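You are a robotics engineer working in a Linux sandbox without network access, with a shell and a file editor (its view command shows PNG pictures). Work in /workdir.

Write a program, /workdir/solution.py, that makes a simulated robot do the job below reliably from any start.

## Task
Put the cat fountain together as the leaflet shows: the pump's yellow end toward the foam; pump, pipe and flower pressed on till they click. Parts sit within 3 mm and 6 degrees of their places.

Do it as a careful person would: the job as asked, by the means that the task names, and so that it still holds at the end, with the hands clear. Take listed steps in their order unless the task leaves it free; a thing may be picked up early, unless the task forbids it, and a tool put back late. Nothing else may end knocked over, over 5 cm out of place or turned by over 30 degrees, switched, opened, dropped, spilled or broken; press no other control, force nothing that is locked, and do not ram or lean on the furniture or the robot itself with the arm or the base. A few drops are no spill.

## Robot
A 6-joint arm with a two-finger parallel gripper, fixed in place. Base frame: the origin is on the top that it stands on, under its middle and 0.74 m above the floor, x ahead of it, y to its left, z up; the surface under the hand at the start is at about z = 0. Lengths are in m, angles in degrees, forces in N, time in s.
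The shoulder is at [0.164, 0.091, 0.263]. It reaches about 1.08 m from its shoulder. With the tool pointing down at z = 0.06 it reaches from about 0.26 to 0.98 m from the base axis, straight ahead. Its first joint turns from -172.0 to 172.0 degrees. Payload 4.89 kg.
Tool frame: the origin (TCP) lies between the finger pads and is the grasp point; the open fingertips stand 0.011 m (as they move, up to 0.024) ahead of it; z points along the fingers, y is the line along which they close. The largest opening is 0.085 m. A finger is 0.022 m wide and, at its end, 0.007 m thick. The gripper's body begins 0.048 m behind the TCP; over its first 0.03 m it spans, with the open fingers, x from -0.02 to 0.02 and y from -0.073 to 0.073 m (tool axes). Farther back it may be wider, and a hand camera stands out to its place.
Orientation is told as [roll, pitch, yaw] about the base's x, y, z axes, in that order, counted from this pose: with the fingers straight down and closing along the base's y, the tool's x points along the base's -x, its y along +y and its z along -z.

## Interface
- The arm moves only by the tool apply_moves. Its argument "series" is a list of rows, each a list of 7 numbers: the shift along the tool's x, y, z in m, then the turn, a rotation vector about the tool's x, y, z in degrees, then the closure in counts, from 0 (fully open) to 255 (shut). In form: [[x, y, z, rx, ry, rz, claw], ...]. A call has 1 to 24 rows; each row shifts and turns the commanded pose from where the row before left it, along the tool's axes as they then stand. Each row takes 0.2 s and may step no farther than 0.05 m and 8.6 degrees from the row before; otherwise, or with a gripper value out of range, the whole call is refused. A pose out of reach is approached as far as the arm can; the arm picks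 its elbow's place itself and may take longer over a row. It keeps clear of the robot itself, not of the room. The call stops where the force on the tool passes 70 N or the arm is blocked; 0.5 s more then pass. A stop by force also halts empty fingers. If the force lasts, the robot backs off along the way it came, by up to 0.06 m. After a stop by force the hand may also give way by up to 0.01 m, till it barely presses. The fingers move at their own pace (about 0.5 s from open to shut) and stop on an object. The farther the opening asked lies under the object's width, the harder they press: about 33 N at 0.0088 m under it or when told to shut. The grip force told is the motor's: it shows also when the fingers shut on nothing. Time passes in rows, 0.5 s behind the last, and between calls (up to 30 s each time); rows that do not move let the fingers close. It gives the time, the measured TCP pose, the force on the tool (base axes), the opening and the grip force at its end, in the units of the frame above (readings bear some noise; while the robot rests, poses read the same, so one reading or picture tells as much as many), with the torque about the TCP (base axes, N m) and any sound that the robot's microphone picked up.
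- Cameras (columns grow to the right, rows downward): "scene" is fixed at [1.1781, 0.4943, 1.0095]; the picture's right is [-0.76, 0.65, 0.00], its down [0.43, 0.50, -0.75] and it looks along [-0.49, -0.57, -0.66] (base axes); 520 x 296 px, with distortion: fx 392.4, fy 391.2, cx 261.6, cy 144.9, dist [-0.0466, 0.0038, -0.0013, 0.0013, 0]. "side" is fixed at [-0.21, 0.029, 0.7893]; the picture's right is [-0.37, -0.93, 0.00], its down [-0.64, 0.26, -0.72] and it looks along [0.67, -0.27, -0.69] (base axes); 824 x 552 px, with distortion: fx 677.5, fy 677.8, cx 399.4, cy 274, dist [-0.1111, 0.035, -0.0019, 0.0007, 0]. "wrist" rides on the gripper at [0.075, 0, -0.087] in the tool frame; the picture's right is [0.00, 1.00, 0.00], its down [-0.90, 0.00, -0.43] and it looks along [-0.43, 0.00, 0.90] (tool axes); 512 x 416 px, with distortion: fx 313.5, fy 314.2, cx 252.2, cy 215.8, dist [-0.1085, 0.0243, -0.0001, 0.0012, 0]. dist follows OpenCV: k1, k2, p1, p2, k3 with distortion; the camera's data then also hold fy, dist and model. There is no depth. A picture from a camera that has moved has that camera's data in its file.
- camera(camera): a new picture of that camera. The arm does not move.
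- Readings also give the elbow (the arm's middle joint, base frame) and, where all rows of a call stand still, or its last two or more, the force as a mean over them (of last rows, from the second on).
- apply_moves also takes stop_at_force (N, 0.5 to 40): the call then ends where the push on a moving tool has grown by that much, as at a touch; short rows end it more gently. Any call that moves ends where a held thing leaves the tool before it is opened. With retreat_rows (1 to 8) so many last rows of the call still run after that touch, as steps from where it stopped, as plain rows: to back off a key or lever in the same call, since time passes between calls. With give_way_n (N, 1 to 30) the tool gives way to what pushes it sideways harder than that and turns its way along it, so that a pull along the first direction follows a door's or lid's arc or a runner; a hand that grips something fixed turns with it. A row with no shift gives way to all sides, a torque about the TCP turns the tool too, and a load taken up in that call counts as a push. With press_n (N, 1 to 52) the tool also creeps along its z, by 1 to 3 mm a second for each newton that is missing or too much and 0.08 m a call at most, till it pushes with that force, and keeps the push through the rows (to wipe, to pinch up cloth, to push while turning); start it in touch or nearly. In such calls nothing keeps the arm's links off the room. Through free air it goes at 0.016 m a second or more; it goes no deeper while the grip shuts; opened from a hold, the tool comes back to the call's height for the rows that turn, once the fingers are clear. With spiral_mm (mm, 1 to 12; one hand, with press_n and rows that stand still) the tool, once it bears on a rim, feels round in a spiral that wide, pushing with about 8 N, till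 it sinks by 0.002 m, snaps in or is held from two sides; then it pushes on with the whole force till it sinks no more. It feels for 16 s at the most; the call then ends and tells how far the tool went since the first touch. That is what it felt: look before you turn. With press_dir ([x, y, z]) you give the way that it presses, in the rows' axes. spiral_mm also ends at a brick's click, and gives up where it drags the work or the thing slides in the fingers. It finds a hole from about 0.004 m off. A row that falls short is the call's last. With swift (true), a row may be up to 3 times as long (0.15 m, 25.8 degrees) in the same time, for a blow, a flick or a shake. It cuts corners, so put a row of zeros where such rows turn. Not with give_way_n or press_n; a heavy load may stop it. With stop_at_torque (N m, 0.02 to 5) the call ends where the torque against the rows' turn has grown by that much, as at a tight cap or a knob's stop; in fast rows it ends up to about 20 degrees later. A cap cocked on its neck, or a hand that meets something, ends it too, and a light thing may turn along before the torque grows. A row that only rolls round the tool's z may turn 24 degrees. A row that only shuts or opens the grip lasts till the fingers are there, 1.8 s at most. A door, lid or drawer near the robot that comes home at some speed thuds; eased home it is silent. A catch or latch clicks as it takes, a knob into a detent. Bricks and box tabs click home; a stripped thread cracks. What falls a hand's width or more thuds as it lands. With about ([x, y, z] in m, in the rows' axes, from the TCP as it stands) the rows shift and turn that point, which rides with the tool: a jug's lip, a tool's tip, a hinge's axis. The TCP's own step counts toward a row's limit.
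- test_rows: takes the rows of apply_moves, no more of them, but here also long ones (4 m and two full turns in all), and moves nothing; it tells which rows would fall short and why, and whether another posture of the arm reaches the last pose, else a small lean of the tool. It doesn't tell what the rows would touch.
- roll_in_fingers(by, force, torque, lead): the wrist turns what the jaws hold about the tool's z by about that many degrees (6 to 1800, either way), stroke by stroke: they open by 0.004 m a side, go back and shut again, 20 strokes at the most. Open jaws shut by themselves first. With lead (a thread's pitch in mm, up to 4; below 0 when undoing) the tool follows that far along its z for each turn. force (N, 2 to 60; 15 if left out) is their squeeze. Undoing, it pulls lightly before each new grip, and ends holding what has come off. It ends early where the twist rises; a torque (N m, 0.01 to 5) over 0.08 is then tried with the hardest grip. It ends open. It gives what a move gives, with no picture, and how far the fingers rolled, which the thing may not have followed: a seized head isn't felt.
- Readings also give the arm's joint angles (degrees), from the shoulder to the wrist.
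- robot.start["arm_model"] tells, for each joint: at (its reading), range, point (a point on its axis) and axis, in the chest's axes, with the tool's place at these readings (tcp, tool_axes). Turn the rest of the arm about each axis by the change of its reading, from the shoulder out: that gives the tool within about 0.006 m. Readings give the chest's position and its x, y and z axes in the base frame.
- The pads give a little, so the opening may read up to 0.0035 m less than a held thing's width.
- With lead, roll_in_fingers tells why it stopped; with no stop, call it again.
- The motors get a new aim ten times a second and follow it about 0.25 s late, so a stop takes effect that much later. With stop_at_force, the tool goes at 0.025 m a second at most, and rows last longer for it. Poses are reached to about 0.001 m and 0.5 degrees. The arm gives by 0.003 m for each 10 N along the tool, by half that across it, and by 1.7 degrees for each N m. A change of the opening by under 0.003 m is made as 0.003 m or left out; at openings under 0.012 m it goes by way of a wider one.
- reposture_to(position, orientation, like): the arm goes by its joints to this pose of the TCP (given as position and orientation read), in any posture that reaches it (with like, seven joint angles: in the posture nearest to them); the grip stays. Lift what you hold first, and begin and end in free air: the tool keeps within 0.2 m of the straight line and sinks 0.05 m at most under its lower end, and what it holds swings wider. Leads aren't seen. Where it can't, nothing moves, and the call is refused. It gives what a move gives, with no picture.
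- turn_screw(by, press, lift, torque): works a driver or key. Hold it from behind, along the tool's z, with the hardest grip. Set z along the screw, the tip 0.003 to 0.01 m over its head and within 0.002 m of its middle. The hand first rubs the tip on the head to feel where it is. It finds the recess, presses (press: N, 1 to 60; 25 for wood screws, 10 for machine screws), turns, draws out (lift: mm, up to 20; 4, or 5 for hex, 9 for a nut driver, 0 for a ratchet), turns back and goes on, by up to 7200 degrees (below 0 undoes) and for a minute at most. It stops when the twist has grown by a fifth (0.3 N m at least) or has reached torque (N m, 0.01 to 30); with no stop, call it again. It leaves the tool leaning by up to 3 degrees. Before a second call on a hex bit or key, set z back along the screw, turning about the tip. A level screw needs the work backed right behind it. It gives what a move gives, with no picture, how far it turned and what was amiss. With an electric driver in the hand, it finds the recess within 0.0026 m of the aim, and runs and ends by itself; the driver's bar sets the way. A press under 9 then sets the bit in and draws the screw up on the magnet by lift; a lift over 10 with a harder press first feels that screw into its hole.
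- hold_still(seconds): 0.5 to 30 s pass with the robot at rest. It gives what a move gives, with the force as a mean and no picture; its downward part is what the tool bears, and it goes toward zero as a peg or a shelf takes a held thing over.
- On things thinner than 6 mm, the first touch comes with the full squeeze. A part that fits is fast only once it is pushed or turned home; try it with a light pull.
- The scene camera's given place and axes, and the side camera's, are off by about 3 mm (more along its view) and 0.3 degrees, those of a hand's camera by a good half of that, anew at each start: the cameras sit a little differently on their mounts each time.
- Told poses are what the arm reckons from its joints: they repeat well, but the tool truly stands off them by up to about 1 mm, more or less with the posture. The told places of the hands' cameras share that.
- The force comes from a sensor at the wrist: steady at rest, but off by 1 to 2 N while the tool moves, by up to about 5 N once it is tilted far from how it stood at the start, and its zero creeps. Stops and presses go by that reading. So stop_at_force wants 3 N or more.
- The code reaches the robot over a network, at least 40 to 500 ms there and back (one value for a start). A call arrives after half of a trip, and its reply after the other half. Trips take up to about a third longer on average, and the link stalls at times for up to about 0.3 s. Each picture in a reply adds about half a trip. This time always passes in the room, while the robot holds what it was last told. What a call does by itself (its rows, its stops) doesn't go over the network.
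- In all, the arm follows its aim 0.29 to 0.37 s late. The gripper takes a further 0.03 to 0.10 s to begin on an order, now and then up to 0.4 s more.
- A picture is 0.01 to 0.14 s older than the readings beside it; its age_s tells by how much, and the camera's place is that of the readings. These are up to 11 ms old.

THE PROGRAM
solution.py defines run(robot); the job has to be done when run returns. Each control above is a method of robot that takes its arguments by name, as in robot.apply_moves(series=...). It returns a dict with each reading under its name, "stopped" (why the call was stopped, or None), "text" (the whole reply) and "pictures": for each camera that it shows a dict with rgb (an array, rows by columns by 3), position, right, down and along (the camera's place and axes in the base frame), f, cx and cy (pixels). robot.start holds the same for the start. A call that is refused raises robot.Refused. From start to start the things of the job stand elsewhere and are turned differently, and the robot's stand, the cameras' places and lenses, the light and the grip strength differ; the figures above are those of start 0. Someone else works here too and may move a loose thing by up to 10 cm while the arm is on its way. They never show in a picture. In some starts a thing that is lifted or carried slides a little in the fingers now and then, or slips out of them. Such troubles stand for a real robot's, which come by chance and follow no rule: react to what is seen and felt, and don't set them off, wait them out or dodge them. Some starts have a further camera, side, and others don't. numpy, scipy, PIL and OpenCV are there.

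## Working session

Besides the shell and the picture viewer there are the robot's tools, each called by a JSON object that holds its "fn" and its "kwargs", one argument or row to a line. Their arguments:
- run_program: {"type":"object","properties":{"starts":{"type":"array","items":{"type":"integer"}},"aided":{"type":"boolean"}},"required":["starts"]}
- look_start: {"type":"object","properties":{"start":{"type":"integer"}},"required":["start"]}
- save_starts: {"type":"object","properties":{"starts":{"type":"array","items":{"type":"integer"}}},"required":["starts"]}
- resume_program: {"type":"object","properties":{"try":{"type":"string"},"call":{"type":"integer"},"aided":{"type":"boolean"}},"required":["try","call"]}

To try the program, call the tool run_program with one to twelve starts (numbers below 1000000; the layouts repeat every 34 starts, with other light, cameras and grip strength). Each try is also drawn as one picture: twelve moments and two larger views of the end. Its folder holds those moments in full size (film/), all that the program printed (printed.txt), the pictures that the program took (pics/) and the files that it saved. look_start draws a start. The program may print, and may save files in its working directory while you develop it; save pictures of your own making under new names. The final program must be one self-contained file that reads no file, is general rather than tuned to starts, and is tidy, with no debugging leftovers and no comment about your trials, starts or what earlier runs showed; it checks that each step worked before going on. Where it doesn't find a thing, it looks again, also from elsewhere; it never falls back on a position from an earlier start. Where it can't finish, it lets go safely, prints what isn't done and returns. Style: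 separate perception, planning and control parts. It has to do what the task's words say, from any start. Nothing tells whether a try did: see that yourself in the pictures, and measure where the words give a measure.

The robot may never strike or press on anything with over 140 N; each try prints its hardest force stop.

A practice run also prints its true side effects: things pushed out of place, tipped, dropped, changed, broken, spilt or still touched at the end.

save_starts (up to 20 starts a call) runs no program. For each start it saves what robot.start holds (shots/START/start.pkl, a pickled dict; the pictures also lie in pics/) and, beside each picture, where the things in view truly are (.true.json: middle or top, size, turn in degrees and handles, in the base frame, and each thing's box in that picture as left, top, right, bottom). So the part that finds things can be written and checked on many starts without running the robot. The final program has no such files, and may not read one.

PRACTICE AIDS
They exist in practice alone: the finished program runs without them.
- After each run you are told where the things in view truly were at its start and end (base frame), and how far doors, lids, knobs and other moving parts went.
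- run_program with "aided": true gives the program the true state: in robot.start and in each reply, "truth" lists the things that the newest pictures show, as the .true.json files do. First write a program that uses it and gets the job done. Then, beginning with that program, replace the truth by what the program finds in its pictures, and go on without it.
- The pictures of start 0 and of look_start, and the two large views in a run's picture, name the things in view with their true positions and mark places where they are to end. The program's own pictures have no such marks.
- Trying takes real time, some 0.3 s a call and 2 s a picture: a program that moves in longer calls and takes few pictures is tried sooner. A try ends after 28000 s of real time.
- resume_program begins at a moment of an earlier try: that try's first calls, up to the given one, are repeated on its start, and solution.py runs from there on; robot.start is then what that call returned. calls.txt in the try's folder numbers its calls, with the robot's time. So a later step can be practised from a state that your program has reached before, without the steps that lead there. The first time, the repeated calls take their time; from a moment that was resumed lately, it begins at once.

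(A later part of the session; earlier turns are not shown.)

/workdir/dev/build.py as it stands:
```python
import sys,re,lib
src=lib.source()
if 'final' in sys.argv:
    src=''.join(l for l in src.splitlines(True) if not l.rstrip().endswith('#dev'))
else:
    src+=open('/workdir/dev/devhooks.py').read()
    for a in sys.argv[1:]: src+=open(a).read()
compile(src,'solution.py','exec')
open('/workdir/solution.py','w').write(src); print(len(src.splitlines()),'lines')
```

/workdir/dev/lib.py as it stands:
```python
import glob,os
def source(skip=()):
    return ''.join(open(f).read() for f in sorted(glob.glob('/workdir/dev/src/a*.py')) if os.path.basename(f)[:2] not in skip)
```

```bash
cd /workdir/dev; cat src/a9_job.py; cat devhooks.py; cat stress.py
```

```text
# ======================================================================================
# Control: the job
# ======================================================================================

# Where a part is tried over its seat, one after the other: x, y and yaw.
AROUND = ((0, 1), (0, -1), (1, 0), (-1, 0), (0.7, 0.7), (-0.7, -0.7), (0.7, -0.7), (-0.7, 0.7))
RINGS = ((0.0, 1, 0.0), (0.0007, 4, 0.0), (0.0008, 4, 0.3), (0.0016, 8, -0.3), (0.0027, 8, 0.0))
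TRIALS = [(size * x, size * y, yaw) for size, count, yaw in RINGS for x, y in AROUND[:count]]


class Job:
    """Fetches and fits the parts one after the other, and mends what goes wrong."""

    ATTEMPTS = 10

    def __init__(self, robot):
        self.arm = Arm(robot)
        self.scout = Scout(robot, self.arm)
        self.room = None
        self.done = []
        self.grasp = None      # the tool in the held part's frame, as last known for sure
        self.origin = None     # where the part in work was last on the table
        self.banned = []       # tool poses at which taking or leaving a part has failed

    def assemble(self):
        self.arm.set_opening(WIDEST, wait=False)
        self.scout.find_room()
        self.room = self.scout.room
        self.persist("bowl", self.scout.measure_bowl)
        self.persist("parts", lambda: self.scout.search(self.room.bowl.pose[:3, 3], 0.5))
        for step in STEPS:
            self.origin, self.banned = self.room.bowl.pose, []
            self.persist(step.name, lambda: self.fit(step))
            if step.kind.knob:
                self.persist(step.name, lambda: self.press_home(step))
            if step.kind is FLOWER:
                self.persist(step.name, lambda: self.turn_square(step))
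            self.done.append(step.name)

    def persist(self, name, action):
        for _ in range(self.ATTEMPTS):
            try:
                return action()
            except Setback as setback:
                print(f"{name}: {setback}")
                self.recover()
        raise Setback(f"gave up on the {name}")

    def fit(self, step):
        """Brings a step's part to its seat, by way of stopovers where that is needed."""
        for _ in range(4):
            if step.name in self.room.seated:
                return
            thing = self.locate(step.kind)
            transfer, direct = plan_transfer(self.room, thing, step, self.banned)
            if transfer is None:
                self.make_room(thing)
                raise Setback("there is no way to take the part there")
            log("PLAN", step.name, direct, transfer.cost, tilt(thing.pose @ transfer.hold.tool), tilt(transfer.target @ transfer.hold.tool))  #dev
            self.take(thing, transfer)
            try:
                if direct:
                    return self.insert(step, transfer.target)
                self.put_down(transfer.target)
            except Blocked:
                self.banned.append(transfer.target @ transfer.hold.tool)
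                raise
        raise Setback("the part does not come to lie as it should")

    def make_room(self, thing):
        """For a part that cannot be taken: moves aside what crowds it, plans less warily, and looks for it anew."""
        room = self.room
        other, transfer = plan_clearing(room, thing)
        if other:
            log("CLEARING", other.kind.name, transfer.cost)  #dev
            self.take(other, transfer)
            self.put_down(transfer.target)
        elif room.berth < 0.003:
            self.scout.phantoms.append(thing)
        self.origin, self.banned, room.berth = thing.pose, [], max(0.002, room.berth - 0.005)
        room.loose.remove(thing)

    def locate(self, kind):
        """The nearest part of a kind. If none is found, the whole table is looked over afresh."""
        room = self.room
        if kind in room.missing():
            self.scout.search(self.origin[:3, 3], 0.15, kind)
        if not any(thing.kind is kind for thing in room.loose):
            room.loose = []
            room.fallen.add(kind)
            self.scout.search(self.origin[:3, 3], 0.5)
        things = [thing for thing in room.loose if thing.kind is kind]
        if not things:
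            raise Setback("the part was not found")
        return min(things, key=lambda thing: distance(thing.pose, self.origin))

    # Taking a part

    def take(self, thing, transfer):
        arm, scout, room, hold = self.arm, self.scout, self.room, transfer.hold
        self.origin, rise = thing.pose, rise_from(room, thing)
        arm.set_opening(transfer.opening, wait=False)
        space, pick = scout.space(), thing.pose @ hold.tool
        back = next((back for back in (0.11, 0.08, 0.06) if space.least_clearance(
            pick @ shift(z=-back), pick @ shift(z=-BACK_OFF)) > 0.002), BACK_OFF)
        self.banned.append(pick)
        scout.travel(pick @ shift(z=-back))
        scout.confirm(thing)
        for _ in range(3):
            arm.move(thing.pose @ hold.tool @ shift(z=-BACK_OFF))
            if scout.confirm(thing):
                break
        self.origin, pick = thing.pose, thing.pose @ hold.tool
        arm.move(pick @ shift(z=0.005 - BACK_OFF))
        if arm.feel(pick, 6.0, 0.005):
            arm.move(pick @ shift(z=-BACK_OFF))
            raise Setback("the fingers met something")
        arm.set_opening(0.62 * hold.width if thing.kind.soft else 0.0)
        log("gripped", arm.opening, hold.width, arm.grip_force)  #dev
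        if not self.grips(thing.kind, hold):
            arm.set_opening(transfer.opening)
            arm.move(pick @ shift(z=-BACK_OFF))
            raise Setback("the fingers did not close on the part")
        self.banned.pop()
        room.loose.remove(thing)
        miss = inverse(pick) @ arm.tool
        self.grasp = hold.tool @ shift(miss[0, 3], 0.0, miss[2, 3]) @ turn(Y, rotation_vector(miss)[1])
        room.held, room.hold, thing.perched = thing, hold._replace(tool=self.grasp), False
        arm.follow(plan_lift(scout.space(), arm.aim, rise))
        self.check_hold()

    def grips(self, kind, hold):
        if kind.soft:
            return self.arm.opening > self.arm.asked_opening() + 0.0008
        return abs(self.arm.opening - hold.width + 0.001) < 0.004

    def check_hold(self):
        """Measures the part in the fingers and gives the picture; it is a setback if the part is gone."""
        room, view = self.room, self.scout.shoot()
        found, slid = measure_held(view, room, view.tool @ inverse(self.grasp))
        if slid or found.score < 0.25:
            self.arm.wait()
        if not self.grips(room.held.kind, room.hold):
            self.origin = room.held.pose
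            self.abandon()
            raise Setback("the part has left the fingers")
        if found.score >= 0.25:
            room.held.pose = found.pose
            room.hold = room.hold._replace(tool=inverse(found.pose) @ view.tool)
            swing = turn_between(self.grasp, room.hold.tool)
            self.grasp = room.hold.tool if slid else self.grasp
            if swing > 22:
                raise Setback("the part has swung round in the fingers")
        return view

    def abandon(self):
        """Gives up the held part. What is still between the fingers is first lowered on to what is beneath it."""
        arm, room = self.arm, self.room
        room.fallen.add(room.held.kind)
        room.held = None
        if arm.opening > arm.asked_opening() + 0.002:
            for _ in range(8):
                if arm.feel(raised(arm.aim, -0.04)):
                    break
            arm.set_opening(arm.opening + 0.012)
        arm.move(plan_retreat(self.scout.space(), arm.aim))

    # Putting it down

    def let_go(self, opening):
        arm, room, thing = self.arm, self.room, self.room.held
        thing.pose = arm.tool @ inverse(room.hold.tool)
        arm.set_opening(opening)
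        room.held = None
        return thing

    def put_down(self, place):
        """Leaves the held part on the table, at this place if it can be, else at a free one nearby."""
        arm, room, kind = self.arm, self.room, self.room.held.kind
        place, opening = plan_release(room.hold, resting_sites(room, kind, place))
        if place is None:
            raise Setback("there is no place to put the part down")
        self.scout.travel(lifted(place @ room.hold.tool))
        self.check_hold()
        arm.move(raised(place, 0.012) @ room.hold.tool)
        arm.feel(raised(place, -0.008) @ room.hold.tool, 4.0, 0.002)
        thing = self.let_go(opening)
        thing.pose = self.origin = place
        room.loose.append(thing)
        arm.move(arm.aim @ shift(z=-BACK_OFF), 0.015)

    def insert(self, step, planned):
        """Carries the held part over its seat, feeds it in, lets go and looks at the result."""
        arm, room, kind = self.arm, self.room, step.kind
        variant = inverse(room.seat(step)) @ planned
        hover = hover_height(kind, planned)
        self.scout.travel(plan_peek(self.scout.space(), kind, raised(planned, hover), room.hold))
        self.check_both(rough=True)
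        arm.move(raised(room.seat(step) @ variant, hover) @ room.hold.tool)
        level = kind.entry
        for trial in TRIALS:
            arm.move(raised(room.seat(step) @ variant, level + 0.008) @ room.hold.tool)
            self.check_both()
            seat = room.seat(step) @ variant
            _, opening = plan_release(room.hold, [seat_site(room, step, seat, room.obstacles())])
            if opening is None:
                raise Setback("the part cannot go in as it is held")
            clicks = arm.clicks
            level = self.feed(kind, seat @ flat_pose(*trial), level + 0.003)
            if level is None:
                break
        else:
            raise Blocked("the part does not go in")
        if kind.knob and arm.clicks == clicks and tilt(arm.aim) < 15:
            arm.press_till_click(38.0, 0.004)
        thing = self.let_go(opening)
        thing.clicked = arm.clicks > clicks
        room.loose.append(thing)
        arm.move(arm.aim @ shift(z=-BACK_OFF), 0.015)
        self.inspect(step, thing)

    def check_both(self, rough=False):
        """Measures the held part and the bowl in one picture."""
        if not self.scout.track_fountain(self.check_hold(), rough):
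            raise Setback("the bowl has been moved")

    def feed(self, kind, seat, height):
        """Lowers the held part from this height. Gives None if it goes in, else the height at which it catches."""
        arm, hold = self.arm, self.room.hold
        arm.move(raised(seat, height) @ hold.tool)
        for force in kind.pushes:
            touched = arm.feel(raised(seat, -0.006) @ hold.tool, force, 0.001 if kind.soft else 0.002)
            error = inverse(seat) @ arm.tool @ inverse(hold.tool)
            log("touch", kind.name, error[:3, 3] * 1e3, rotation_vector(error), arm.force, touched)  #dev
            if not touched:
                raise Blocked("the part has not met its seat")
            if error[2, 3] < (0.0035 if kind.knob else 0.0024):
                return None
        if not kind.large:
            return kind.entry
        self.check_hold()  # a large part swings in the fingers where its edge catches
        return float(np.clip(error[2, 3], 0.003, kind.entry))

    def inspect(self, step, thing):
        """Looks at a part that was left in the bowl, and records it as seated if it is."""
        arm, room = self.arm, self.room
        if self.scout.space().least_clearance(arm.aim, raised(arm.aim, 0.04)) > 0.002:
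            arm.move(raised(arm.aim, 0.04))
        view = self.scout.shoot()
        flat = measure_flat(view, room, thing, nearest_variant(step.kind, room.seat(step), thing.pose))
        askew = measure_askew([view], thing, room.screens(thing))
        room.loose.remove(thing)
        room.seated[step.name], thing.pose = thing, flat.pose
        self.scout.track_fountain(view)
        thing.pose = nearest_variant(step.kind, flat.pose, room.bowl.pose)
        log("CHECK", step.name, *[x for f in (flat, askew) for e in [inverse(nearest_variant(step.kind, room.bowl.pose @ step.seat, f.pose)) @ f.pose] for x in (e[:3, 3] * 1e3, rotation_vector(e), f.score)], thing.clicked)  #dev
        needed = max(0.25, (0.95 if step.kind.large else 0.7) * askew.score)
        sits = any(found.score > needed and room.is_seat(step, found.pose) for found in (flat, askew))
        if not sits and not thing.clicked:
            del room.seated[step.name]
            thing.pose, thing.perched = askew.pose, True
            room.loose.append(thing)
            raise Setback("the part does not sit right")

    def press_home(self, step):
        """Presses on a part that has not clicked yet with the shut fingertips."""
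        arm, thing = self.arm, self.room.seated[step.name]
        if thing.clicked:
            return
        tool = plan_press(self.room, thing)
        if tool is None:
            raise Setback("the fingertips cannot get at the part")
        self.scout.travel(raised(tool, 0.03))
        arm.set_opening(0.0)
        clicks = arm.clicks
        arm.move(raised(tool, 0.008))
        if arm.feel(raised(tool, -0.006)) and arm.clicks == clicks:
            log("top", (arm.tool[2, 3] - tool[2, 3]) * 1e3)  #dev
            arm.press_till_click(45.0, 0.005)
        thing.clicked = arm.clicks > clicks
        if thing.clicked and step.base:
            thing.pose = nearest_variant(step.kind, self.room.seat(step), thing.pose)
        arm.move(raised(tool, 0.03), 0.01)
        arm.set_opening(0.05, wait=False)
        self.scout.review_fountain()
        if not thing.clicked:
            raise Setback("the part has not clicked")

    def turn_square(self, step):
        """A round joint clicks at any angle, so the part is turned afterwards if it is not square with the bowl."""
        arm, room, thing = self.arm, self.room, self.room.seated[step.name]
        view = self.scout.review_fountain()
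        seat = nearest_variant(step.kind, room.seat(step), thing.pose)
        thing.pose = max((measure_flat(view, room, thing, seat @ turn(Z, yaw)) for yaw in (0, -20, 20)),
                         key=lambda found: found.score).pose
        seat = pose(nearest_variant(step.kind, seat, thing.pose)[:3, :3], thing.pose[:3, 3])
        log("SQUARE", rotation_vector(inverse(seat) @ thing.pose)[2], off_truth(FLOWER, thing.pose))  #dev
        if turn_between(seat, thing.pose) < 3:
            return
        source, target = (Site(step.kind, where, room.obstacles(thing), 0.001) for where in (thing.pose, seat))
        transfer = best_transfer(step.kind.holds, source, [target])
        if transfer is None:
            raise Setback("the fingers cannot get at the part")
        arm.set_opening(transfer.opening, wait=False)
        self.scout.travel(thing.pose @ transfer.hold.tool @ shift(z=-BACK_OFF))
        if not arm.feel(thing.pose @ transfer.hold.tool, 6.0, 0.005):
            arm.set_opening(0.0)
            arm.move(seat @ transfer.hold.tool)
            arm.set_opening(transfer.opening)
        arm.move(arm.aim @ shift(z=-BACK_OFF), 0.015)
        raise Setback("the part sat crooked")

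    # After a setback

    def recover(self):
        """Gets the hand empty and clear again."""
        for _ in range(4):
            try:
                if self.room.held:
                    self.check_hold()
                    rise = rise_from(self.room, self.room.held)
                    if rise:
                        self.arm.move(raised(self.arm.aim, rise), 0.01)
                    self.put_down(self.origin)
                    self.scout.review_fountain()
                if self.scout.space().clearance(self.arm.aim) < 0.01:
                    self.arm.move(plan_retreat(self.scout.space(), self.arm.aim))
                return
            except Setback as setback:
                print(f"then: {setback}")
        raise Setback("the hand could not be freed")

    def finish(self):
        """Lets go of what is still held, low over whatever is beneath it, and draws the hand back."""
        arm = self.arm
        try:
            if self.room and self.room.held:
                self.abandon()
            if self.room and self.scout.space().least_clearance(arm.aim, raised(arm.aim, 0.08)) > 0:
                arm.move(raised(arm.aim, 0.08))
        except Setback as setback:
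            print(f"drawing back: {setback}")


def run(robot):
    job = Job(robot)
    try:
        job.assemble()
    except (Setback, robot.Refused) as reason:
        print(f"Stopped: {reason}")
    job.finish()
    undone = [step.name for step in STEPS if step.name not in job.done]
    print("Not done: " + ", ".join(undone) if undone else "The fountain is put together.")


# ---- dev hooks
import pickle, time
np.set_printoptions(suppress=True, precision=2, linewidth=200)
NAMES={'fountain bowl':'bowl','fountain pump':'pump','foam strainer':'foam','riser pipe':'pipe','filter holder':'holder','carbon filter':'filter','drinking dish':'dish','flower spout':'flower'}
DEV = dict(truth={}, n=0, t=0.0)
def log(*a):
    _print(f"[{DEV['t']:.0f}]", *[round(float(x), 2) if isinstance(x, (float, np.floating)) else x for x in a], flush=True, file=DEV.get('file'))
import builtins; _print = builtins.print
def note_truth(reply):
    T = reply.get('truth') or []
    T = T.get('things', []) if isinstance(T, dict) else T
    for t in T:
        if t.get('name') in NAMES:
            L = DEV['truth'].setdefault(NAMES[t['name']], [])
            L.insert(0, t); del L[(6 if t['name'] == 'carbon filter' else 1):]
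def log_reply(arm, reply):
    DEV['t'] = reply.get('time_s', 0.0); note_truth(reply)
    known = ('time_s', 'position', 'orientation', 'contact_force', 'ft_torque', 'grip_width', 'finger_force', 'joint', 'elbow', 'chest', 'mean force', 'truth')
    extra = [l for l in reply.get('text', '').split('\n') if l.strip() and not l.startswith(known)]
    if extra and DEV['t']: log('   >', ' / '.join(extra)[:420].replace("the commanded pose now lies on the row's line, as far along as the tool got", ''))
def off_truth(kind, where):
    L = DEV['truth'].get(kind.name)
    if not L: return None
    c = moved(where, (0, 0, {'pipe': .0375}.get(kind.name, 0.0)))
    t = min(L, key=lambda t: np.linalg.norm(c[:2] - t['centre'][:2]))
    yaw = heading(where[:2, 2] if abs(where[2, 2]) < .5 else where[:2, 0])
    return '%.1f,%.1f,%.0f' % (*((c[:2] - t['centre'][:2]) * 1e3), wrap(yaw - t['yaw'], 360 if abs(where[2, 2]) < .5 else kind.period))
def log_view(job, picture, view):
    import sys; o = int(sys._getframe(2).f_code.co_name == "shoot"); label = sys._getframe(2 + o).f_code.co_name + "<" + sys._getframe(3 + o).f_code.co_name
    DEV['n'] += 1; r = job.room or Room(Thing(BOWL, shift(9)), Thing(LEAFLET, shift(9)))
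    pickle.dump(dict(picture={k: v for k, v in picture.items() if k != 'rgb'}, png=cv2.imencode('.png', picture['rgb'])[1], tool=view.tool, opening=view.opening, camera=view.camera, label=label,
        bowl=r.bowl.pose, leaflet=r.leaflet.pose, loose=[(t.kind.name, t.pose) for t in r.loose], seated=[(n, t.kind.name, t.pose) for n, t in r.seated.items()],
        held=r.held and (r.held.kind.name, r.held.pose), hold=r.hold and tuple(r.hold), truth={k: list(v) for k, v in DEV['truth'].items()}), open('v%03d.pkl' % DEV['n'], 'wb'))
    log('view', DEV['n'], label)
class Spy:
    def __init__(s, robot): s.r = robot
    def __getattr__(s, name): return getattr(s.r, name)
    def camera(s, **k):
        d = s.r.camera(**k); note_truth(d); return d
_run = run
def run(robot):
    global print
    DEV['file'] = open('log.txt', 'w')
    def print(*a): _print(*a); _print(*a, file=DEV['file'], flush=True)
    _run(Spy(robot))


# ---- stress harness
_insert = Job.insert
ST = dict(rng=None, n={}, t0=None, kind=None)
class Abort(Exception): pass
def stress_insert(self, step, planned):
    arm, room, scout, kind = self.arm, self.room, self.scout, step.kind
    if ST['rng'] is None:
        ST['rng'] = np.random.default_rng(int(abs(room.bowl.pose[0, 3]) * 1e7) + SEED)
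        ST['modes'] = MODES(ST['rng']) if callable(MODES) else MODES
        log('DROP plan', ST['modes'])
    rng, n = ST['rng'], ST['n'].get(step.name, 0)
    modes = ST['modes'].get(step.name, '')
    if ST['t0']: print('recovered', step.name, 'after', round(DEV['t'] - ST['t0']))
    ST['t0'] = None
    if n >= len(modes):
        return _insert(self, step, planned)
    ST['n'][step.name] = n + 1
    space = scout.space()
    if modes[n] == 'r':
        goal = plan_peek(space, kind, raised(planned, hover_height(kind, planned)), room.hold)
        route = space.route(arm.aim, goal)
        k = max(1, int(len(route) * rng.uniform(*SHARE)))
        while k > 22:
            arm.follow(route[:k - 12]); route = route[k - 12:]; k = 12
        arm._send(route[:k])
    elif modes[n] in 'pb':
        others = [t for t in room.loose]
        for i in range(400):
            w = np.array([t.kind.radius + kind.radius for t in others]) ** 2
            perch = room.bowl if modes[n] == 'b' or not others else others[rng.choice(len(others), p=w / w.sum())]
            pts = outline_points(perch.kind); lim = np.abs(pts[:, :2]).max(axis=0) + 0.3 * kind.radius
            spot = moved(perch.pose, (*rng.uniform(-lim, lim), 0))[:2]
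            held = arm.tool @ inverse(room.hold.tool)
            if perch is room.bowl: held = between(held, planned, rng.uniform(0.5, 1.0))
            where = turn(Z, rng.uniform(-40, 40)) @ pose(held[:3, :3]); where[:2, 3] = spot - moved(where, outline_points(kind).mean(axis=0))[:2]
            where = raised(where, 0.07 - moved(where, outline_points(kind))[:, 2].min())
            while where[2, 3] < 0.2 and space.clearance(where @ room.hold.tool) < 0.02: where = raised(where, 0.005)
            tool = where @ room.hold.tool
            if where[2, 3] < 0.2 and (route := space.route(arm.aim, tool)):
                arm.follow(route); log('DROP over', perch.kind.name); break
    else:
        sites = stopovers(kind, kind.rests[0], room.held.pose, room.obstacles(), room.spots())[:40]
        pts = outline_points(kind)
        for i in range(4000):
            spot = sites[rng.integers(len(sites))].where[:2, 3]
            R = Rotation.random(random_state=rng).as_matrix()
            if R[2, 2] > (-0.3 if modes[n] == 'f' else 0.5) + i / 4000: continue
            where = pose(R, (*spot, 0.0)); where[:3, 3] -= moved(where, pts.mean(axis=0)) - (*spot, 0)
            where = raised(where, rng.uniform(0.02, 0.08) - moved(where, pts)[:, 2].min())
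            tool = where @ room.hold.tool
            if space.clearance(tool) > 0.012 and Space(room.obstacles(), WIDEST).clearance(tool) > 0.012:
                route = space.route(arm.aim, tool)
                if route:
                    arm.follow(route); break
    held = arm.tool @ inverse(room.hold.tool)
    log('DROP', step.name, modes[n], held[:3, 3], angle_between(held[:3, 2], Z), 'from bowl', (inverse(room.bowl.pose) @ held)[:2, 3])
    arm.set_opening(min(WIDEST, room.hold.width + 0.02))
    arm.wait()
    room.held.pose = self.origin = held
    self.abandon()
    ST.update(t0=DEV['t'], kind=kind, scout=scout, n0=DEV['n'], at=held[:3, 3])
    raise Setback("stress drop")
Job.insert = stress_insert
_shoot = Scout.shoot
def shoot(self):
    if ST['t0'] and DEV['n'] - ST['n0'] > CAP and not self.room.held:
        ST['t0'] = None; tools = []
        c = np.array(min(DEV['truth'][ST['kind'].name][:2], key=lambda t: np.linalg.norm(np.array(t['centre']) - ST['at']))['centre'])
        log('DROP failed', c)
        for _ in range(3):
            if v := self.look_at(c, 0.2 + ST['kind'].radius, None, tools, 25): tools.append(v.tool)
        raise Abort()
    return _shoot(self)
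Scout.shoot = shoot
_run2 = run
def run(robot):
    try: _run2(robot)
    except Abort: print('ABORTED')
Job.ATTEMPTS = 14
```

```bash
cd /workdir/dev; python3 build.py
```

```text
2356 lines
```

{"fn": "run_program", "kwargs": {
  "starts": [102,103,104,105,106,107]
}}

```text
start 102: the program ran to its end; ended at 483 s after 258 calls; force stops 0; side effects: none; picture: runs/034_start102/film.png
truly, at the start (base frame, m): fountain bowl middle [0.598, -0.195, 0.035], turned -23.0 degrees; foam strainer middle [0.566, -0.484, 0.014], turned 164.0 degrees; filter holder middle [0.344, -0.193, 0.015], turned 66.0 degrees; carbon filter middle [0.44, -0.413, 0.008], turned 12.0 degrees; carbon filter middle [0.319, -0.41, 0.008], turned -5.0 degrees; drinking dish middle [0.76, -0.412, 0.017], turned 168.0 degrees; fountain pump middle [0.837, -0.198, 0.02], turned 106.0 degrees; riser pipe middle [0.126, -0.236, 0.011], turned -27.0 degrees; flower spout middle [0.204, -0.45, 0.014], turned -48.0 degrees; leaflet middle [0.529, -0.632, 0.133], turned 180.0 degrees
truly, at the end (base frame, m): fountain bowl middle [0.599, -0.195, 0.035], turned -23.0 degrees; foam strainer middle [0.636, -0.21, 0.02], turned 157.0 degrees; filter holder middle [0.599, -0.195, 0.063], turned 157.0 degrees; carbon filter middle [0.65, -0.216, 0.06], turned -22.0 degrees; carbon filter middle [0.548, -0.174, 0.06], turned -23.0 degrees; drinking dish middle [0.599, -0.196, 0.081], turned 158.0 degrees; fountain pump middle [0.599, -0.195, 0.026], turned -23.0 degrees; riser pipe middle [0.599, -0.195, 0.076], turned 171.0 degrees; flower spout middle [0.599, -0.195, 0.118], turned -22.0 degrees
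pipe: there is no way to take the part there
pipe: the part has been moved
flower: the part has slipped on the way
then: the part has left the fingers
The fountain is put together.

start 103: the program ran to its end; ended at 343 s after 208 calls; force stops 0; side effects: none; picture: runs/034_start103/film.png
truly, at the start (base frame, m): fountain bowl middle [0.437, -0.507, 0.035], turned 178.0 degrees; foam strainer middle [0.413, -0.164, 0.014], turned -80.0 degrees; filter holder middle [0.101, -0.661, 0.015], turned -91.0 degrees; carbon filter middle [0.534, -0.888, 0.008], turned -140.0 degrees; carbon filter middle [0.353, -0.677, 0.008], turned -141.0 degrees; drinking dish middle [0.238, -0.309, 0.017], turned -170.0 degrees; fountain pump middle [0.408, -0.349, 0.02], turned 42.0 degrees; riser pipe middle [0.281, -0.882, 0.011], turned 133.0 degrees; flower spout middle [0.247, -0.782, 0.014], turned -85.0 degrees; leaflet middle [0.662, -0.535, 0.133], turned -91.0 degrees
truly, at the end (base frame, m): fountain bowl middle [0.437, -0.508, 0.035], turned 178.0 degrees; foam strainer middle [0.397, -0.506, 0.02], turned -1.0 degrees; filter holder middle [0.437, -0.508, 0.063], turned -2.0 degrees; carbon filter middle [0.492, -0.51, 0.06], turned 179.0 degrees; carbon filter middle [0.383, -0.506, 0.06], turned 178.0 degrees; drinking dish middle [0.437, -0.507, 0.081], turned 178.0 degrees; fountain pump middle [0.437, -0.508, 0.026], turned 178.0 degrees; riser pipe middle [0.437, -0.508, 0.076], turned 45.0 degrees; flower spout middle [0.437, -0.508, 0.118], turned -62.0 degrees; leaflet middle [0.662, -0.535, 0.133], turned -91.0 degrees
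The fountain is put together.

start 104: the program ran to its end; ended at 334 s after 209 calls; force stops 0; side effects: none; picture: runs/034_start104/film.png
truly, at the start (base frame, m): fountain bowl middle [0.36, -0.399, 0.035], turned 10.0 degrees; foam strainer middle [0.45, -0.007, 0.014], turned 66.0 degrees; filter holder middle [0.152, -0.649, 0.015], turned 46.0 degrees; carbon filter middle [0.32, -0.602, 0.008], turned -172.0 degrees; carbon filter middle [0.497, -0.63, 0.008], turned 4.0 degrees; drinking dish middle [0.418, -0.169, 0.017], turned 163.0 degrees; fountain pump middle [0.161, -0.327, 0.02], turned -63.0 degrees; riser pipe middle [0.351, -0.728, 0.011], turned 25.0 degrees; flower spout middle [0.458, -0.758, 0.014], turned 130.0 degrees
truly, at the end (base frame, m): fountain bowl middle [0.36, -0.399, 0.035], turned 10.0 degrees; foam strainer middle [0.399, -0.392, 0.02], turned 10.0 degrees; filter holder middle [0.36, -0.399, 0.063], turned 10.0 degrees; carbon filter middle [0.414, -0.389, 0.06], turned -170.0 degrees; carbon filter middle [0.306, -0.409, 0.06], turned 10.0 degrees; drinking dish middle [0.359, -0.399, 0.081], turned -170.0 degrees; fountain pump middle [0.36, -0.399, 0.026], turned 9.0 degrees; riser pipe middle [0.36, -0.399, 0.076], turned -160.0 degrees; flower spout middle [0.36, -0.399, 0.118], turned 130.0 degrees; leaflet middle [0.649, -0.503, 0.133], turned -95.0 degrees
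The fountain is put together.

start 105: the program ran to its end; ended at 589 s after 277 calls; force stops 0; side effects: none; picture: runs/034_start105/film.png
truly, at the start (base frame, m): fountain bowl middle [0.519, -0.172, 0.035], turned -86.0 degrees; foam strainer middle [0.937, -0.117, 0.014], turned 71.0 degrees; filter holder middle [0.277, -0.268, 0.015], turned 171.0 degrees; carbon filter middle [0.378, -0.43, 0.008], turned 172.0 degrees; carbon filter middle [0.549, -0.396, 0.008], turned 116.0 degrees; drinking dish middle [0.722, -0.39, 0.017], turned 86.0 degrees; fountain pump middle [0.834, -0.216, 0.02], turned -132.0 degrees; riser pipe middle [0.291, -0.082, 0.011], turned 55.0 degrees; flower spout middle [0.229, -0.48, 0.014], turned -79.0 degrees
truly, at the end (base frame, m): fountain bowl middle [0.519, -0.172, 0.035], turned -86.0 degrees; foam strainer middle [0.522, -0.212, 0.02], turned 94.0 degrees; filter holder middle [0.519, -0.173, 0.063], turned -86.0 degrees; carbon filter middle [0.515, -0.118, 0.06], turned -86.0 degrees; carbon filter middle [0.523, -0.227, 0.06], turned 94.0 degrees; drinking dish middle [0.519, -0.172, 0.081], turned 94.0 degrees; fountain pump middle [0.519, -0.172, 0.026], turned -86.0 degrees; riser pipe middle [0.519, -0.172, 0.076], turned -175.0 degrees; flower spout middle [0.519, -0.172, 0.118], turned -26.0 degrees
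pump: the part has slipped on the way
then: the part has left the fingers
pump: the part has been moved
foam: the part has slipped on the way
then: the part has left the fingers
The fountain is put together.

start 106: the program ran to its end; ended at 351 s after 202 calls; force stops 0; side effects: none; picture: runs/034_start106/film.png
truly, at the start (base frame, m): fountain bowl middle [0.532, -0.185, 0.035], turned -4.0 degrees; foam strainer middle [0.723, -0.192, 0.014], turned -13.0 degrees; filter holder middle [0.304, -0.272, 0.015], turned -76.0 degrees; carbon filter middle [0.452, -0.514, 0.008], turned 82.0 degrees; carbon filter middle [0.271, -0.457, 0.008], turned -114.0 degrees; drinking dish middle [0.632, -0.385, 0.017], turned 7.0 degrees; fountain pump middle [0.935, -0.352, 0.02], turned -112.0 degrees; riser pipe middle [0.16, -0.265, 0.011], turned -105.0 degrees; flower spout middle [0.161, -0.529, 0.014], turned 104.0 degrees
truly, at the end (base frame, m): fountain bowl middle [0.532, -0.185, 0.035], turned -4.0 degrees; foam strainer middle [0.571, -0.188, 0.02], turned 176.0 degrees; filter holder middle [0.532, -0.185, 0.063], turned -4.0 degrees; carbon filter middle [0.587, -0.189, 0.06], turned 176.0 degrees; carbon filter middle [0.477, -0.182, 0.06], turned 176.0 degrees; drinking dish middle [0.532, -0.186, 0.081], turned -4.0 degrees; fountain pump middle [0.532, -0.185, 0.026], turned -4.0 degrees; riser pipe middle [0.532, -0.185, 0.076], turned 126.0 degrees; flower spout middle [0.532, -0.185, 0.118], turned 176.0 degrees
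The fountain is put together.

start 107: the program ran to its end; ended at 521 s after 277 calls; force stops 0; side effects: none; picture: runs/034_start107/film.png
truly, at the start (base frame, m): fountain bowl middle [0.147, 0.562, 0.035], turned 28.0 degrees; foam strainer middle [0.343, 0.911, 0.014], turned -75.0 degrees; filter holder middle [0.299, 0.224, 0.015], turned -75.0 degrees; carbon filter middle [0.467, 0.352, 0.008], turned 11.0 degrees; carbon filter middle [0.478, 0.164, 0.008], turned 71.0 degrees; drinking dish middle [0.406, 0.648, 0.017], turned 120.0 degrees; fountain pump middle [0.264, 0.846, 0.02], turned 56.0 degrees; riser pipe middle [0.127, 0.231, 0.011], turned 74.0 degrees; flower spout middle [0.375, 0.059, 0.014], turned -155.0 degrees; long oak board middle [0.42, -0.07, 0.008], turned -91.0 degrees
truly, at the end (base frame, m): fountain bowl middle [0.147, 0.562, 0.035], turned 28.0 degrees; foam strainer middle [0.182, 0.58, 0.02], turned 28.0 degrees; filter holder middle [0.147, 0.563, 0.063], turned 28.0 degrees; carbon filter middle [0.195, 0.589, 0.06], turned 29.0 degrees; carbon filter middle [0.099, 0.537, 0.06], turned -151.0 degrees; drinking dish middle [0.146, 0.562, 0.081], turned -151.0 degrees; fountain pump middle [0.147, 0.562, 0.026], turned 29.0 degrees; riser pipe middle [0.147, 0.562, 0.076], turned -106.0 degrees; flower spout middle [0.147, 0.562, 0.118], turned -91.0 degrees
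filter holder: the part has slipped on the way
then: the part has left the fingers
filter holder: the part has slipped on the way
then: the part has left the fingers
flower: the part has been moved
The fountain is put together.
```

```bash
cd /workdir; ls runs/034_start102 | grep -v '^v[0-9]' ; cat runs/034_start102/printed.txt | tail -12; cat dev/brief.sh; cat dev/show.sh; grep -n "no way\|PLAN\|CLEAR\|missing\|moved" runs/034_start102/log.txt
```

```text
calls.txt
film
film.png
log.txt
pics
printed.txt
solution.py
pipe: there is no way to take the part there
pipe: the part has been moved
flower: the part has slipped on the way
then: the part has left the fingers
The fountain is put together.
#!/bin/bash
for d in /workdir/runs/$1*; do echo "== $(basename $d)"; sed -e 's/np.float64//g' $d/log.txt | grep -E "${2:-^[^[]|CHECK|slid|snap|mount|landmarks|left the tool|thud|top }" | cut -c1-170; done
#!/bin/bash
# show.sh 009_37
sed -e "/> hardest press[^/]*\/ stops so far: [0-9]*$/d" -e "s/np.float64//g" -e "s/stopped in row [0-9]*: the force on the tool changed by as much as was asked;.*/TOUCH/" /workdir/runs/${1/_/_start}/log.txt | awk '/\] view /{v=$3; next} {if(v){printf "v%s ",v; v=""} print}'
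14:[28] missing ['foam', 'pipe', 'holder', 'filter', 'filter', 'dish', 'flower'] 0.13
18:[36] missing ['pipe', 'dish'] 0.13
21:[48] missing ['dish'] 0.13
25:[57] missing [] 0.13
26:[57] PLAN pump True 0.2 0.02 0.0
51:[107] PLAN foam True 0.42 0.01 0.0
80:pipe: there is no way to take the part there
83:[160] missing ['pipe'] 0.13
86:[164] missing ['pipe'] 0.13
89:[168] missing ['pipe'] 0.13
93:[172] missing ['pipe'] 0.13
97:[178] missing ['pipe'] 0.13
100:[184] missing ['pipe'] 0.13
105:[188] missing ['pipe'] 0.13
112:[193] missing ['pipe'] 0.13
115:[198] missing ['pipe'] 0.13
119:[204] missing ['pipe'] 0.13
124:[210] missing [] 0.13
125:[210] PLAN pipe True 0.28 14.98 15.0
128:pipe: the part has been moved
129:[216] PLAN pipe True 2.54 55.0 37.6
159:[269] PLAN filter holder True 0.11 0.09 0.0
185:[309] PLAN first filter True 0.32 0.03 0.0
206:[345] PLAN second filter True 0.31 0.02 0.0
225:[377] PLAN dish True 0.04 0.08 0.0
244:[411] PLAN flower True 0.03 0.0 0.0
260:[437] missing [] 0.13
261:[437] PLAN flower True 0.01 0.01 0.0
```

View /workdir/runs/034_start102/film.png

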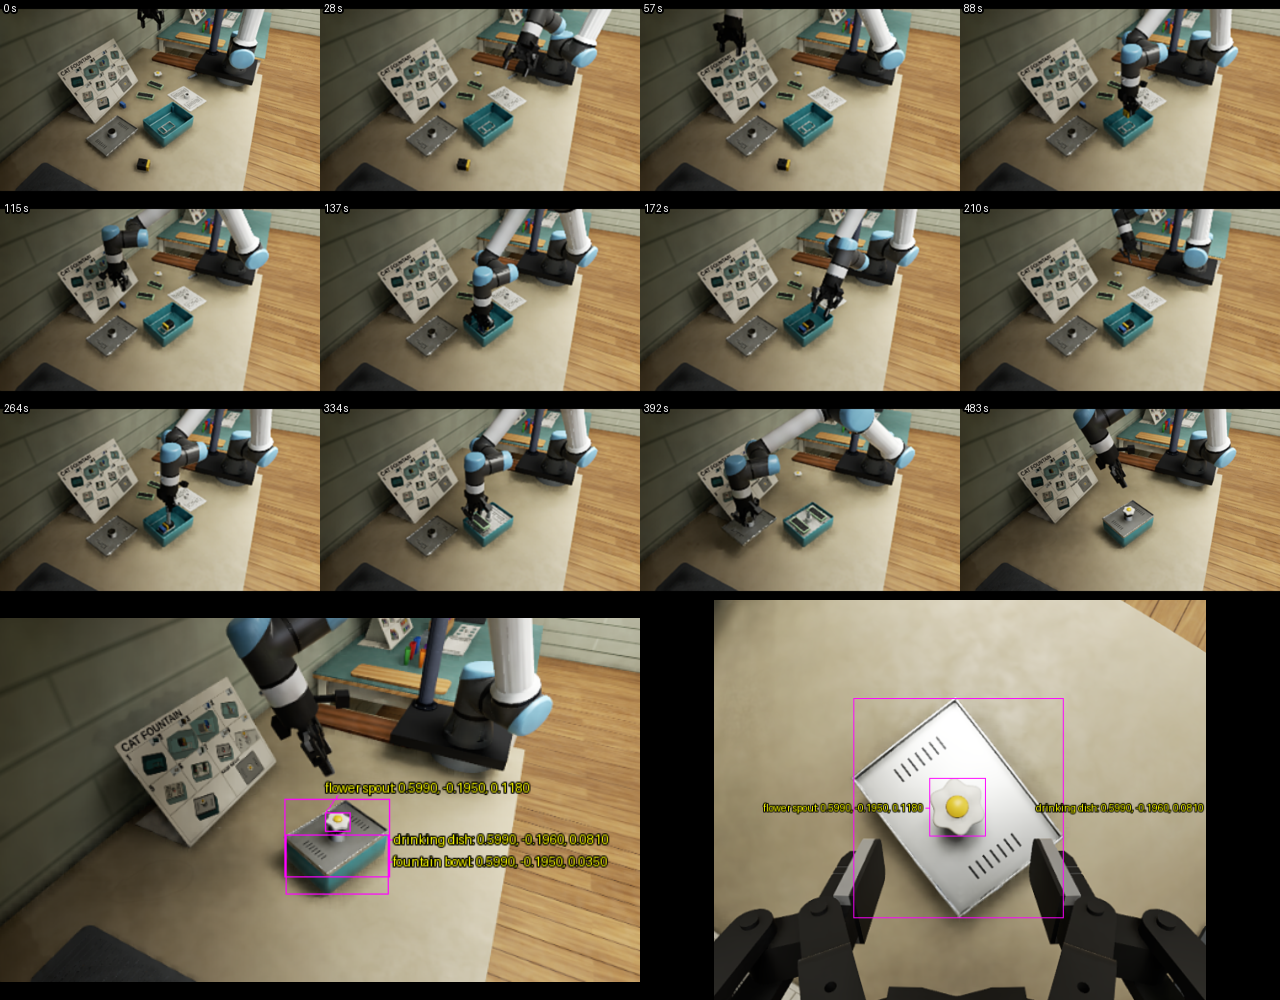

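```bash
cd /workdir/dev; ./show.sh 034_102 | sed -n 1,130p | cut -c1-220
```

```text
[0] landmarks 0.51 0.84 None
v1 [8] bowl [0.74, 0.53, 0.5, 0.3] None
v2 [14] bowl [0.72, 0.51, 0.45] None
v3 [20] bowl [0.44, 0.36, 0.35, 0.26] None
v4 [24] bowl [0.77, 0.53, 0.51] None
[24] mount [ 0.12  0.78 -2.17] [-0.18 -0.14 -0.02] [(0.7238018360040782), (0.5300035732713423)] None
v5 [28] leaflet [-6.68  1.84  0.12] 0.88 31
[28] spot [('dish', 0.43, None), ('dish', 0.43, None), ('pipe', 0.28, None), ('pump', 0.68, None)]
[28] missing ['foam', 'pipe', 'holder', 'filter', 'filter', 'dish', 'flower'] 0.13
v6 [36] leaflet [ 0.67 -2.52 -0.09] 0.83 53
[36] spot [('filter', 0.77, None), ('filter', 0.77, None), ('flower', 0.81, None), ('pipe', 0.25, None), ('pipe', 0.23, None), ('pipe', 0.23, None), ('pipe', 0.22, None), ('pipe', 0.2, None), ('pipe', 0.18, None), ('pipe
[36] missing ['pipe', 'dish'] 0.13
v7 [48] spot [('pipe', 0.41, None), ('pipe', 0.35, None), ('pipe', 0.29, None), ('pipe', 0.26, None), ('pipe', 0.25, None), ('pipe', 0.25, None), ('pipe', 0.24, None), ('pipe', 0.21, None), ('pump', 0.66, None)]
[48] missing ['dish'] 0.13
v8 [57] leaflet [ 1.33 -3.36  0.19] 0.68 147
[57] spot [('filter', 0.35, None), ('dish', 0.59, None), ('pipe', 0.2, None), ('foam', 0.64, None)]
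[57] missing [] 0.13
[57] PLAN pump True 0.2 0.02 0.0
v9 [71] lying pump 0.68 None 1.25
v10 [73] lying pump 0.67 None 0.47
[80] gripped 0.04 0.04 37.9
v11 [82] held pump fast [-0.1   0.    0.04] [ 0.01  0.04 -0.04] [0.75 0.74 0.75 0.76 0.73]
v12 [88] held pump fast [-0.12  0.04  0.14] [-0.    0.05 -0.02] [0.67 0.68 0.68 0.69 0.69]
[88] fountain [-0.17 -0.17  0.05 -0.24] 0.76 270 None
v13 [91] held pump fast [ 0.03 -0.09  0.08] [ 0.    0.01 -0.18] [0.56 0.56 0.56 0.56 0.57]
[91] fountain [ 0.17  0.04 -0.03 -0.2 ] 0.77 98 None
[95]    > TOUCH
[95] touch pump [ 0.46 -0.5   0.8 ] [-0.   -0.14 -0.05] [ 0.1 -0.1  0.3] True
[97] push [-1.1  0.6  5.2] 0.1
[98] push [-1.1 -0.5  9.3] 0.2
[99] push [-3.1  1.9 14.9] 0.3
[100] push [-1.7  1.7 18.9] 0.5
[102]    > heard: snap
[102] push [-5.7  1.4 20.8] 1.0
v14 [107] fountain [ 0.2   0.01  0.1  -0.04] 0.66 536 None
[107] CHECK pump [ 0.23 -0.42  0.  ] [0.   0.   0.01] 0.6 [0.56 1.22 0.5 ] [ 3.4  -1.67  0.27] 0.65 True
[107] PLAN foam True 0.42 0.01 0.0
v15 [115] lying foam 0.77 None 0.93
v16 [117] lying foam 0.75 None 0.65
[123] gripped 0.03 0.04 13.1
v17 [125] held foam fast [-0.01 -0.02  0.05] [ 0.   -0.09 -0.01] [0.85 0.89 0.85 0.87 0.9 ]
v18 [128] held foam slid-sag [-0.09  0.02  2.27] [-0.01 -0.12  0.19] [0.57 0.46 0.51 0.73 0.74]
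[130] fountain [ 0.03  0.35  0.09 -0.11] 0.65 411 None
v19 [133] held foam fast [ 0.16 -0.32  0.01] [ 0.02  0.01 -0.04] [0.8  0.8  0.79 0.79 0.8 ]
[133] fountain [-0.04 -0.38 -0.1  -0.06] 0.53 304 None
[137]    > TOUCH
[137] touch foam [-0.64  0.54  6.52] [-0.02 -0.14 -0.08] [-0.2 -0.2 -0.9] True
v20 [138] held foam fast [ 0.12 -0.15  0.03] [ 0.01  0.   -0.03] [0.78 0.78 0.78 0.79 0.79]
[138] fountain [-0.13 -0.27  0.13 -0.05] 0.53 303 None
[142]    > TOUCH
[142] touch foam [-0.63 -0.3   6.71] [-0.   -0.05  0.28] [-0.5 -0.1  0.4] True
v21 [144] held foam fast [ 0.16 -0.25  0.02] [ 0.02  0.01 -0.04] [0.79 0.79 0.79 0.8  0.8 ]
[144] fountain [ 0.19  0.18 -0.08  0.06] 0.55 303 None
[149]    > TOUCH
[149] touch foam [-0.54 -0.31 -0.19] [-0.01 -0.04 -0.13] [-0.2  0.1  0.3] True
v22 [153] fountain [-0.31  0.13 -0.03 -0.08] 0.56 584 None
[153] CHECK foam [-0.56 -0.33  0.  ] [ 0.    0.   -0.12] 0.64 [ 6.35 -0.9   0.75] [ -0.35 -16.66  -0.58] 0.8 False
pipe: there is no way to take the part there
v23 [160] spot []
[160] missing ['pipe'] 0.13
v24 [164] spot []
[164] missing ['pipe'] 0.13
v25 [168] spot []
[168] missing ['pipe'] 0.13
v26 [172] lying dish 0.31 None 1.53
[172] spot []
[172] missing ['pipe'] 0.13
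v27 [178] lying dish 0.61 None 0.29
[178] spot [('pipe', 0.17, None)]
[178] missing ['pipe'] 0.13
v28 [184] spot []
[184] missing ['pipe'] 0.13
v29 [188] leaflet [0.07 0.11 0.04] 0.67 173
[188] lying dish 0.53 None 0.47
[188] spot []
[188] missing ['pipe'] 0.13
v30 [193] leaflet [-0.16  2.14  0.74] 0.61 192
[193] lying filter 0.81 None 1.37
[193] lying filter 0.8 None 1.14
[193] fountain [ 0.75  0.21 -0.17 -0.12] 0.5 658 None
[193] spot []
[193] missing ['pipe'] 0.13
v31 [198] spot []
[198] missing ['pipe'] 0.13
v32 [204] lying dish 0.66 None 0.24
[204] spot []
[204] missing ['pipe'] 0.13
v33 [210] lying filter 0.86 None 0.98
[210] lying holder 0.77 None 0.33
[210] spot [('pipe', 0.38, None), ('pipe', 0.19, None)]
[210] missing [] 0.13
[210] PLAN pipe True 0.28 14.98 15.0
v34 [216] lying pipe 0.43 None 67.47
pipe: the part has been moved
[216] PLAN pipe True 2.54 55.0 37.6
v35 [221] lying pipe 0.4 None 0.47
v36 [224] lying pipe 0.46 None 0.25
[230] gripped 0.02 0.02 37.8
v37 [231] held pipe fast [ 0.24  0.09 -0.01] [-0.   -0.01  0.17] [0.49 0.49 0.49 0.49 0.49]
v38 [237] held pipe fast [0.19 0.21 0.16] [-0.06  0.15 -0.02] [0.59 0.6  0.59 0.6  0.59]
[237] fountain [-0.19 -0.11  0.18 -0.4 ] 0.54 511 None
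v39 [240] held pipe fast [0.08 0.32 0.12] [-0.03  0.07 -0.03] [0.56 0.56 0.55 0.57 0.58]
[240] fountain [-0.28 -0.11 -0.17 -0.17] 0.58 435 None
[243]    > TOUCH
[243] touch pipe [-0.04 -0.47  8.13] [ 0.11 -0.13 -0.2 ] [ 1.2 -0.7 -0.5] True
[246]    > TOUCH
[246] touch pipe [-0.32  0.17  2.29] [ 0.11 -0.33 -0.2 ] [ 0.9 -0.6  1.2] True
v40 [250] fountain [-0.23 -0.02  0.29 -0.23] 0.54 671 None
[250] CHECK pipe [ 1.64 -0.24  0.  ] [ 0.    0.   -0.23] 0.58 [-1.17 -0.36  2.12] [-0.18  0.27 -0.3 ] 0.63 False
[258]    > TOUCH
[258] top 1.01
[259] push [-0.8  0.1  4.3] 0.1
[261] push [-0.8  0.1  8.9] 0.4
[262] push [-0.8  0.1 13.4] 0.5
[263]    > heard: snap
[263] push [-1.4  1.5 16.9] 1.4
v41 [269] fountain [ 0.4   0.27 -0.31 -0.1 ] 0.67 655 None
[269] PLAN filter holder True 0.11 0.09 0.0
v42 [272] lying holder 0.82 None 0.45
v43 [275] lying holder 0.82 None 0.18
[280] gripped 0.03 0.03 38.2
v44 [283] held holder fast [ 0.    0.08 -0.09] [ 0.06 -0.09  0.17] [0.83 0.83 0.83 0.83 0.83]
v45 [288] held holder fast [-0.04  0.04 -0.04] [ 0.05 -0.04  0.14] [0.77 0.77 0.77 0.77 0.77]
[288] fountain [-0.77 -0.32  0.19 -0.16] 0.67 53 None
v46 [291] held holder fast [-0.03  0.05 -0.05] [ 0.07 -0.02  0.15] [0.79 0.79 0.79 0.78 0.78]
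[291] fountain [-0.24 -0.47  0.18  0.01] 0.59 168 None
[297]    > TOUCH
[297] touch holder [-0.68  0.06 21.63] [0.   0.06 0.3 ] [-0.4  0.  -1.3] True
v47 [297] held holder fast [-0.08 -0.08 -0.03] [ 0.32 -0.03  0.09] [0.8  0.8  0.8  0.81 0.81]
v48 [299] held holder fast [-0.04 -0.05 -0.14] [ 0.36 -0.04  0.1 ] [0.79 0.79 0.79 0.79 0.79]
```

```bash
cd /workdir/dev; cat vw.py; python3 vw.py 034_102 1.0 7 8 33 34
```

```text
import lib,sys,glob,pickle; exec(lib.source()); exec(open('/workdir/dev/devhooks.py').read())
from vis import gam,grid,save
K={k.name:k for k in (BOWL,PUMP,FOAM,PIPE,HOLDER,FILTER,DISH,FLOWER,LEAFLET)}
def loadv(run,n):
    d=pickle.load(open(glob.glob(f'/workdir/runs/{run.replace("_","_start")}{"" if "_" in run else "*"}/v{n:03d}.pkl')[0],'rb'))
    v=View(dict(d['picture'],rgb=cv2.imdecode(d['png'],1)),d['camera'] if 'camera' in d else told_camera(d['picture'])@d['mount'],d['tool'],d['opening'])
    r=Room(Thing(BOWL,d['bowl']),Thing(LEAFLET,d['leaflet'])); r.loose=[Thing(K[k],p) for k,p in d['loose']]; r.seated={n:Thing(K[k],p) for n,k,p in d['seated']}
    r.held=d['held'] and Thing(K[d['held'][0]],d['held'][1]); DEV['truth']=d['truth']; r.hold=d['hold'] and Hold(*d['hold'])
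    return v,r,d
def overlay(v,r,things,f=1.5,box=None,g=0.7):
    im=cv2.resize(gam(v.rgb,g),None,fx=f,fy=f,interpolation=cv2.INTER_CUBIC)
    for t in things:
        place=inverse(v.camera)@t.pose; i,p=t.kind.shape.visible(place,v.blockers(r.screens(t)))
        for u in v.pixels(moved(place,p)):
            if np.abs(u).max()<2000: cv2.circle(im,tuple(np.rint(((u+0.5)*f-0.5)*8).astype(int)),7,(255,0,0) if t is not r.held else (255,0,255),-1,cv2.LINE_AA,3)
    if box: im=im[int(box[1]*f):int(box[3]*f),int(box[0]*f):int(box[2]*f)]
    return np.ascontiguousarray(im)
if __name__=='__main__':
    ims=[]; f=float(sys.argv[2])
    for n in map(int,sys.argv[3:]):
        v,r,d=loadv(sys.argv[1],n); im=overlay(v,r,r.fountain()+r.loose+([r.held] if r.held else []),f)
        cv2.putText(im,f"{n} {d['label']}",(5,18),0,.6,(255,255,0),2); ims.append(im)
    save('a',grid(ims,max(1,int(1600/(512*f)))))
```

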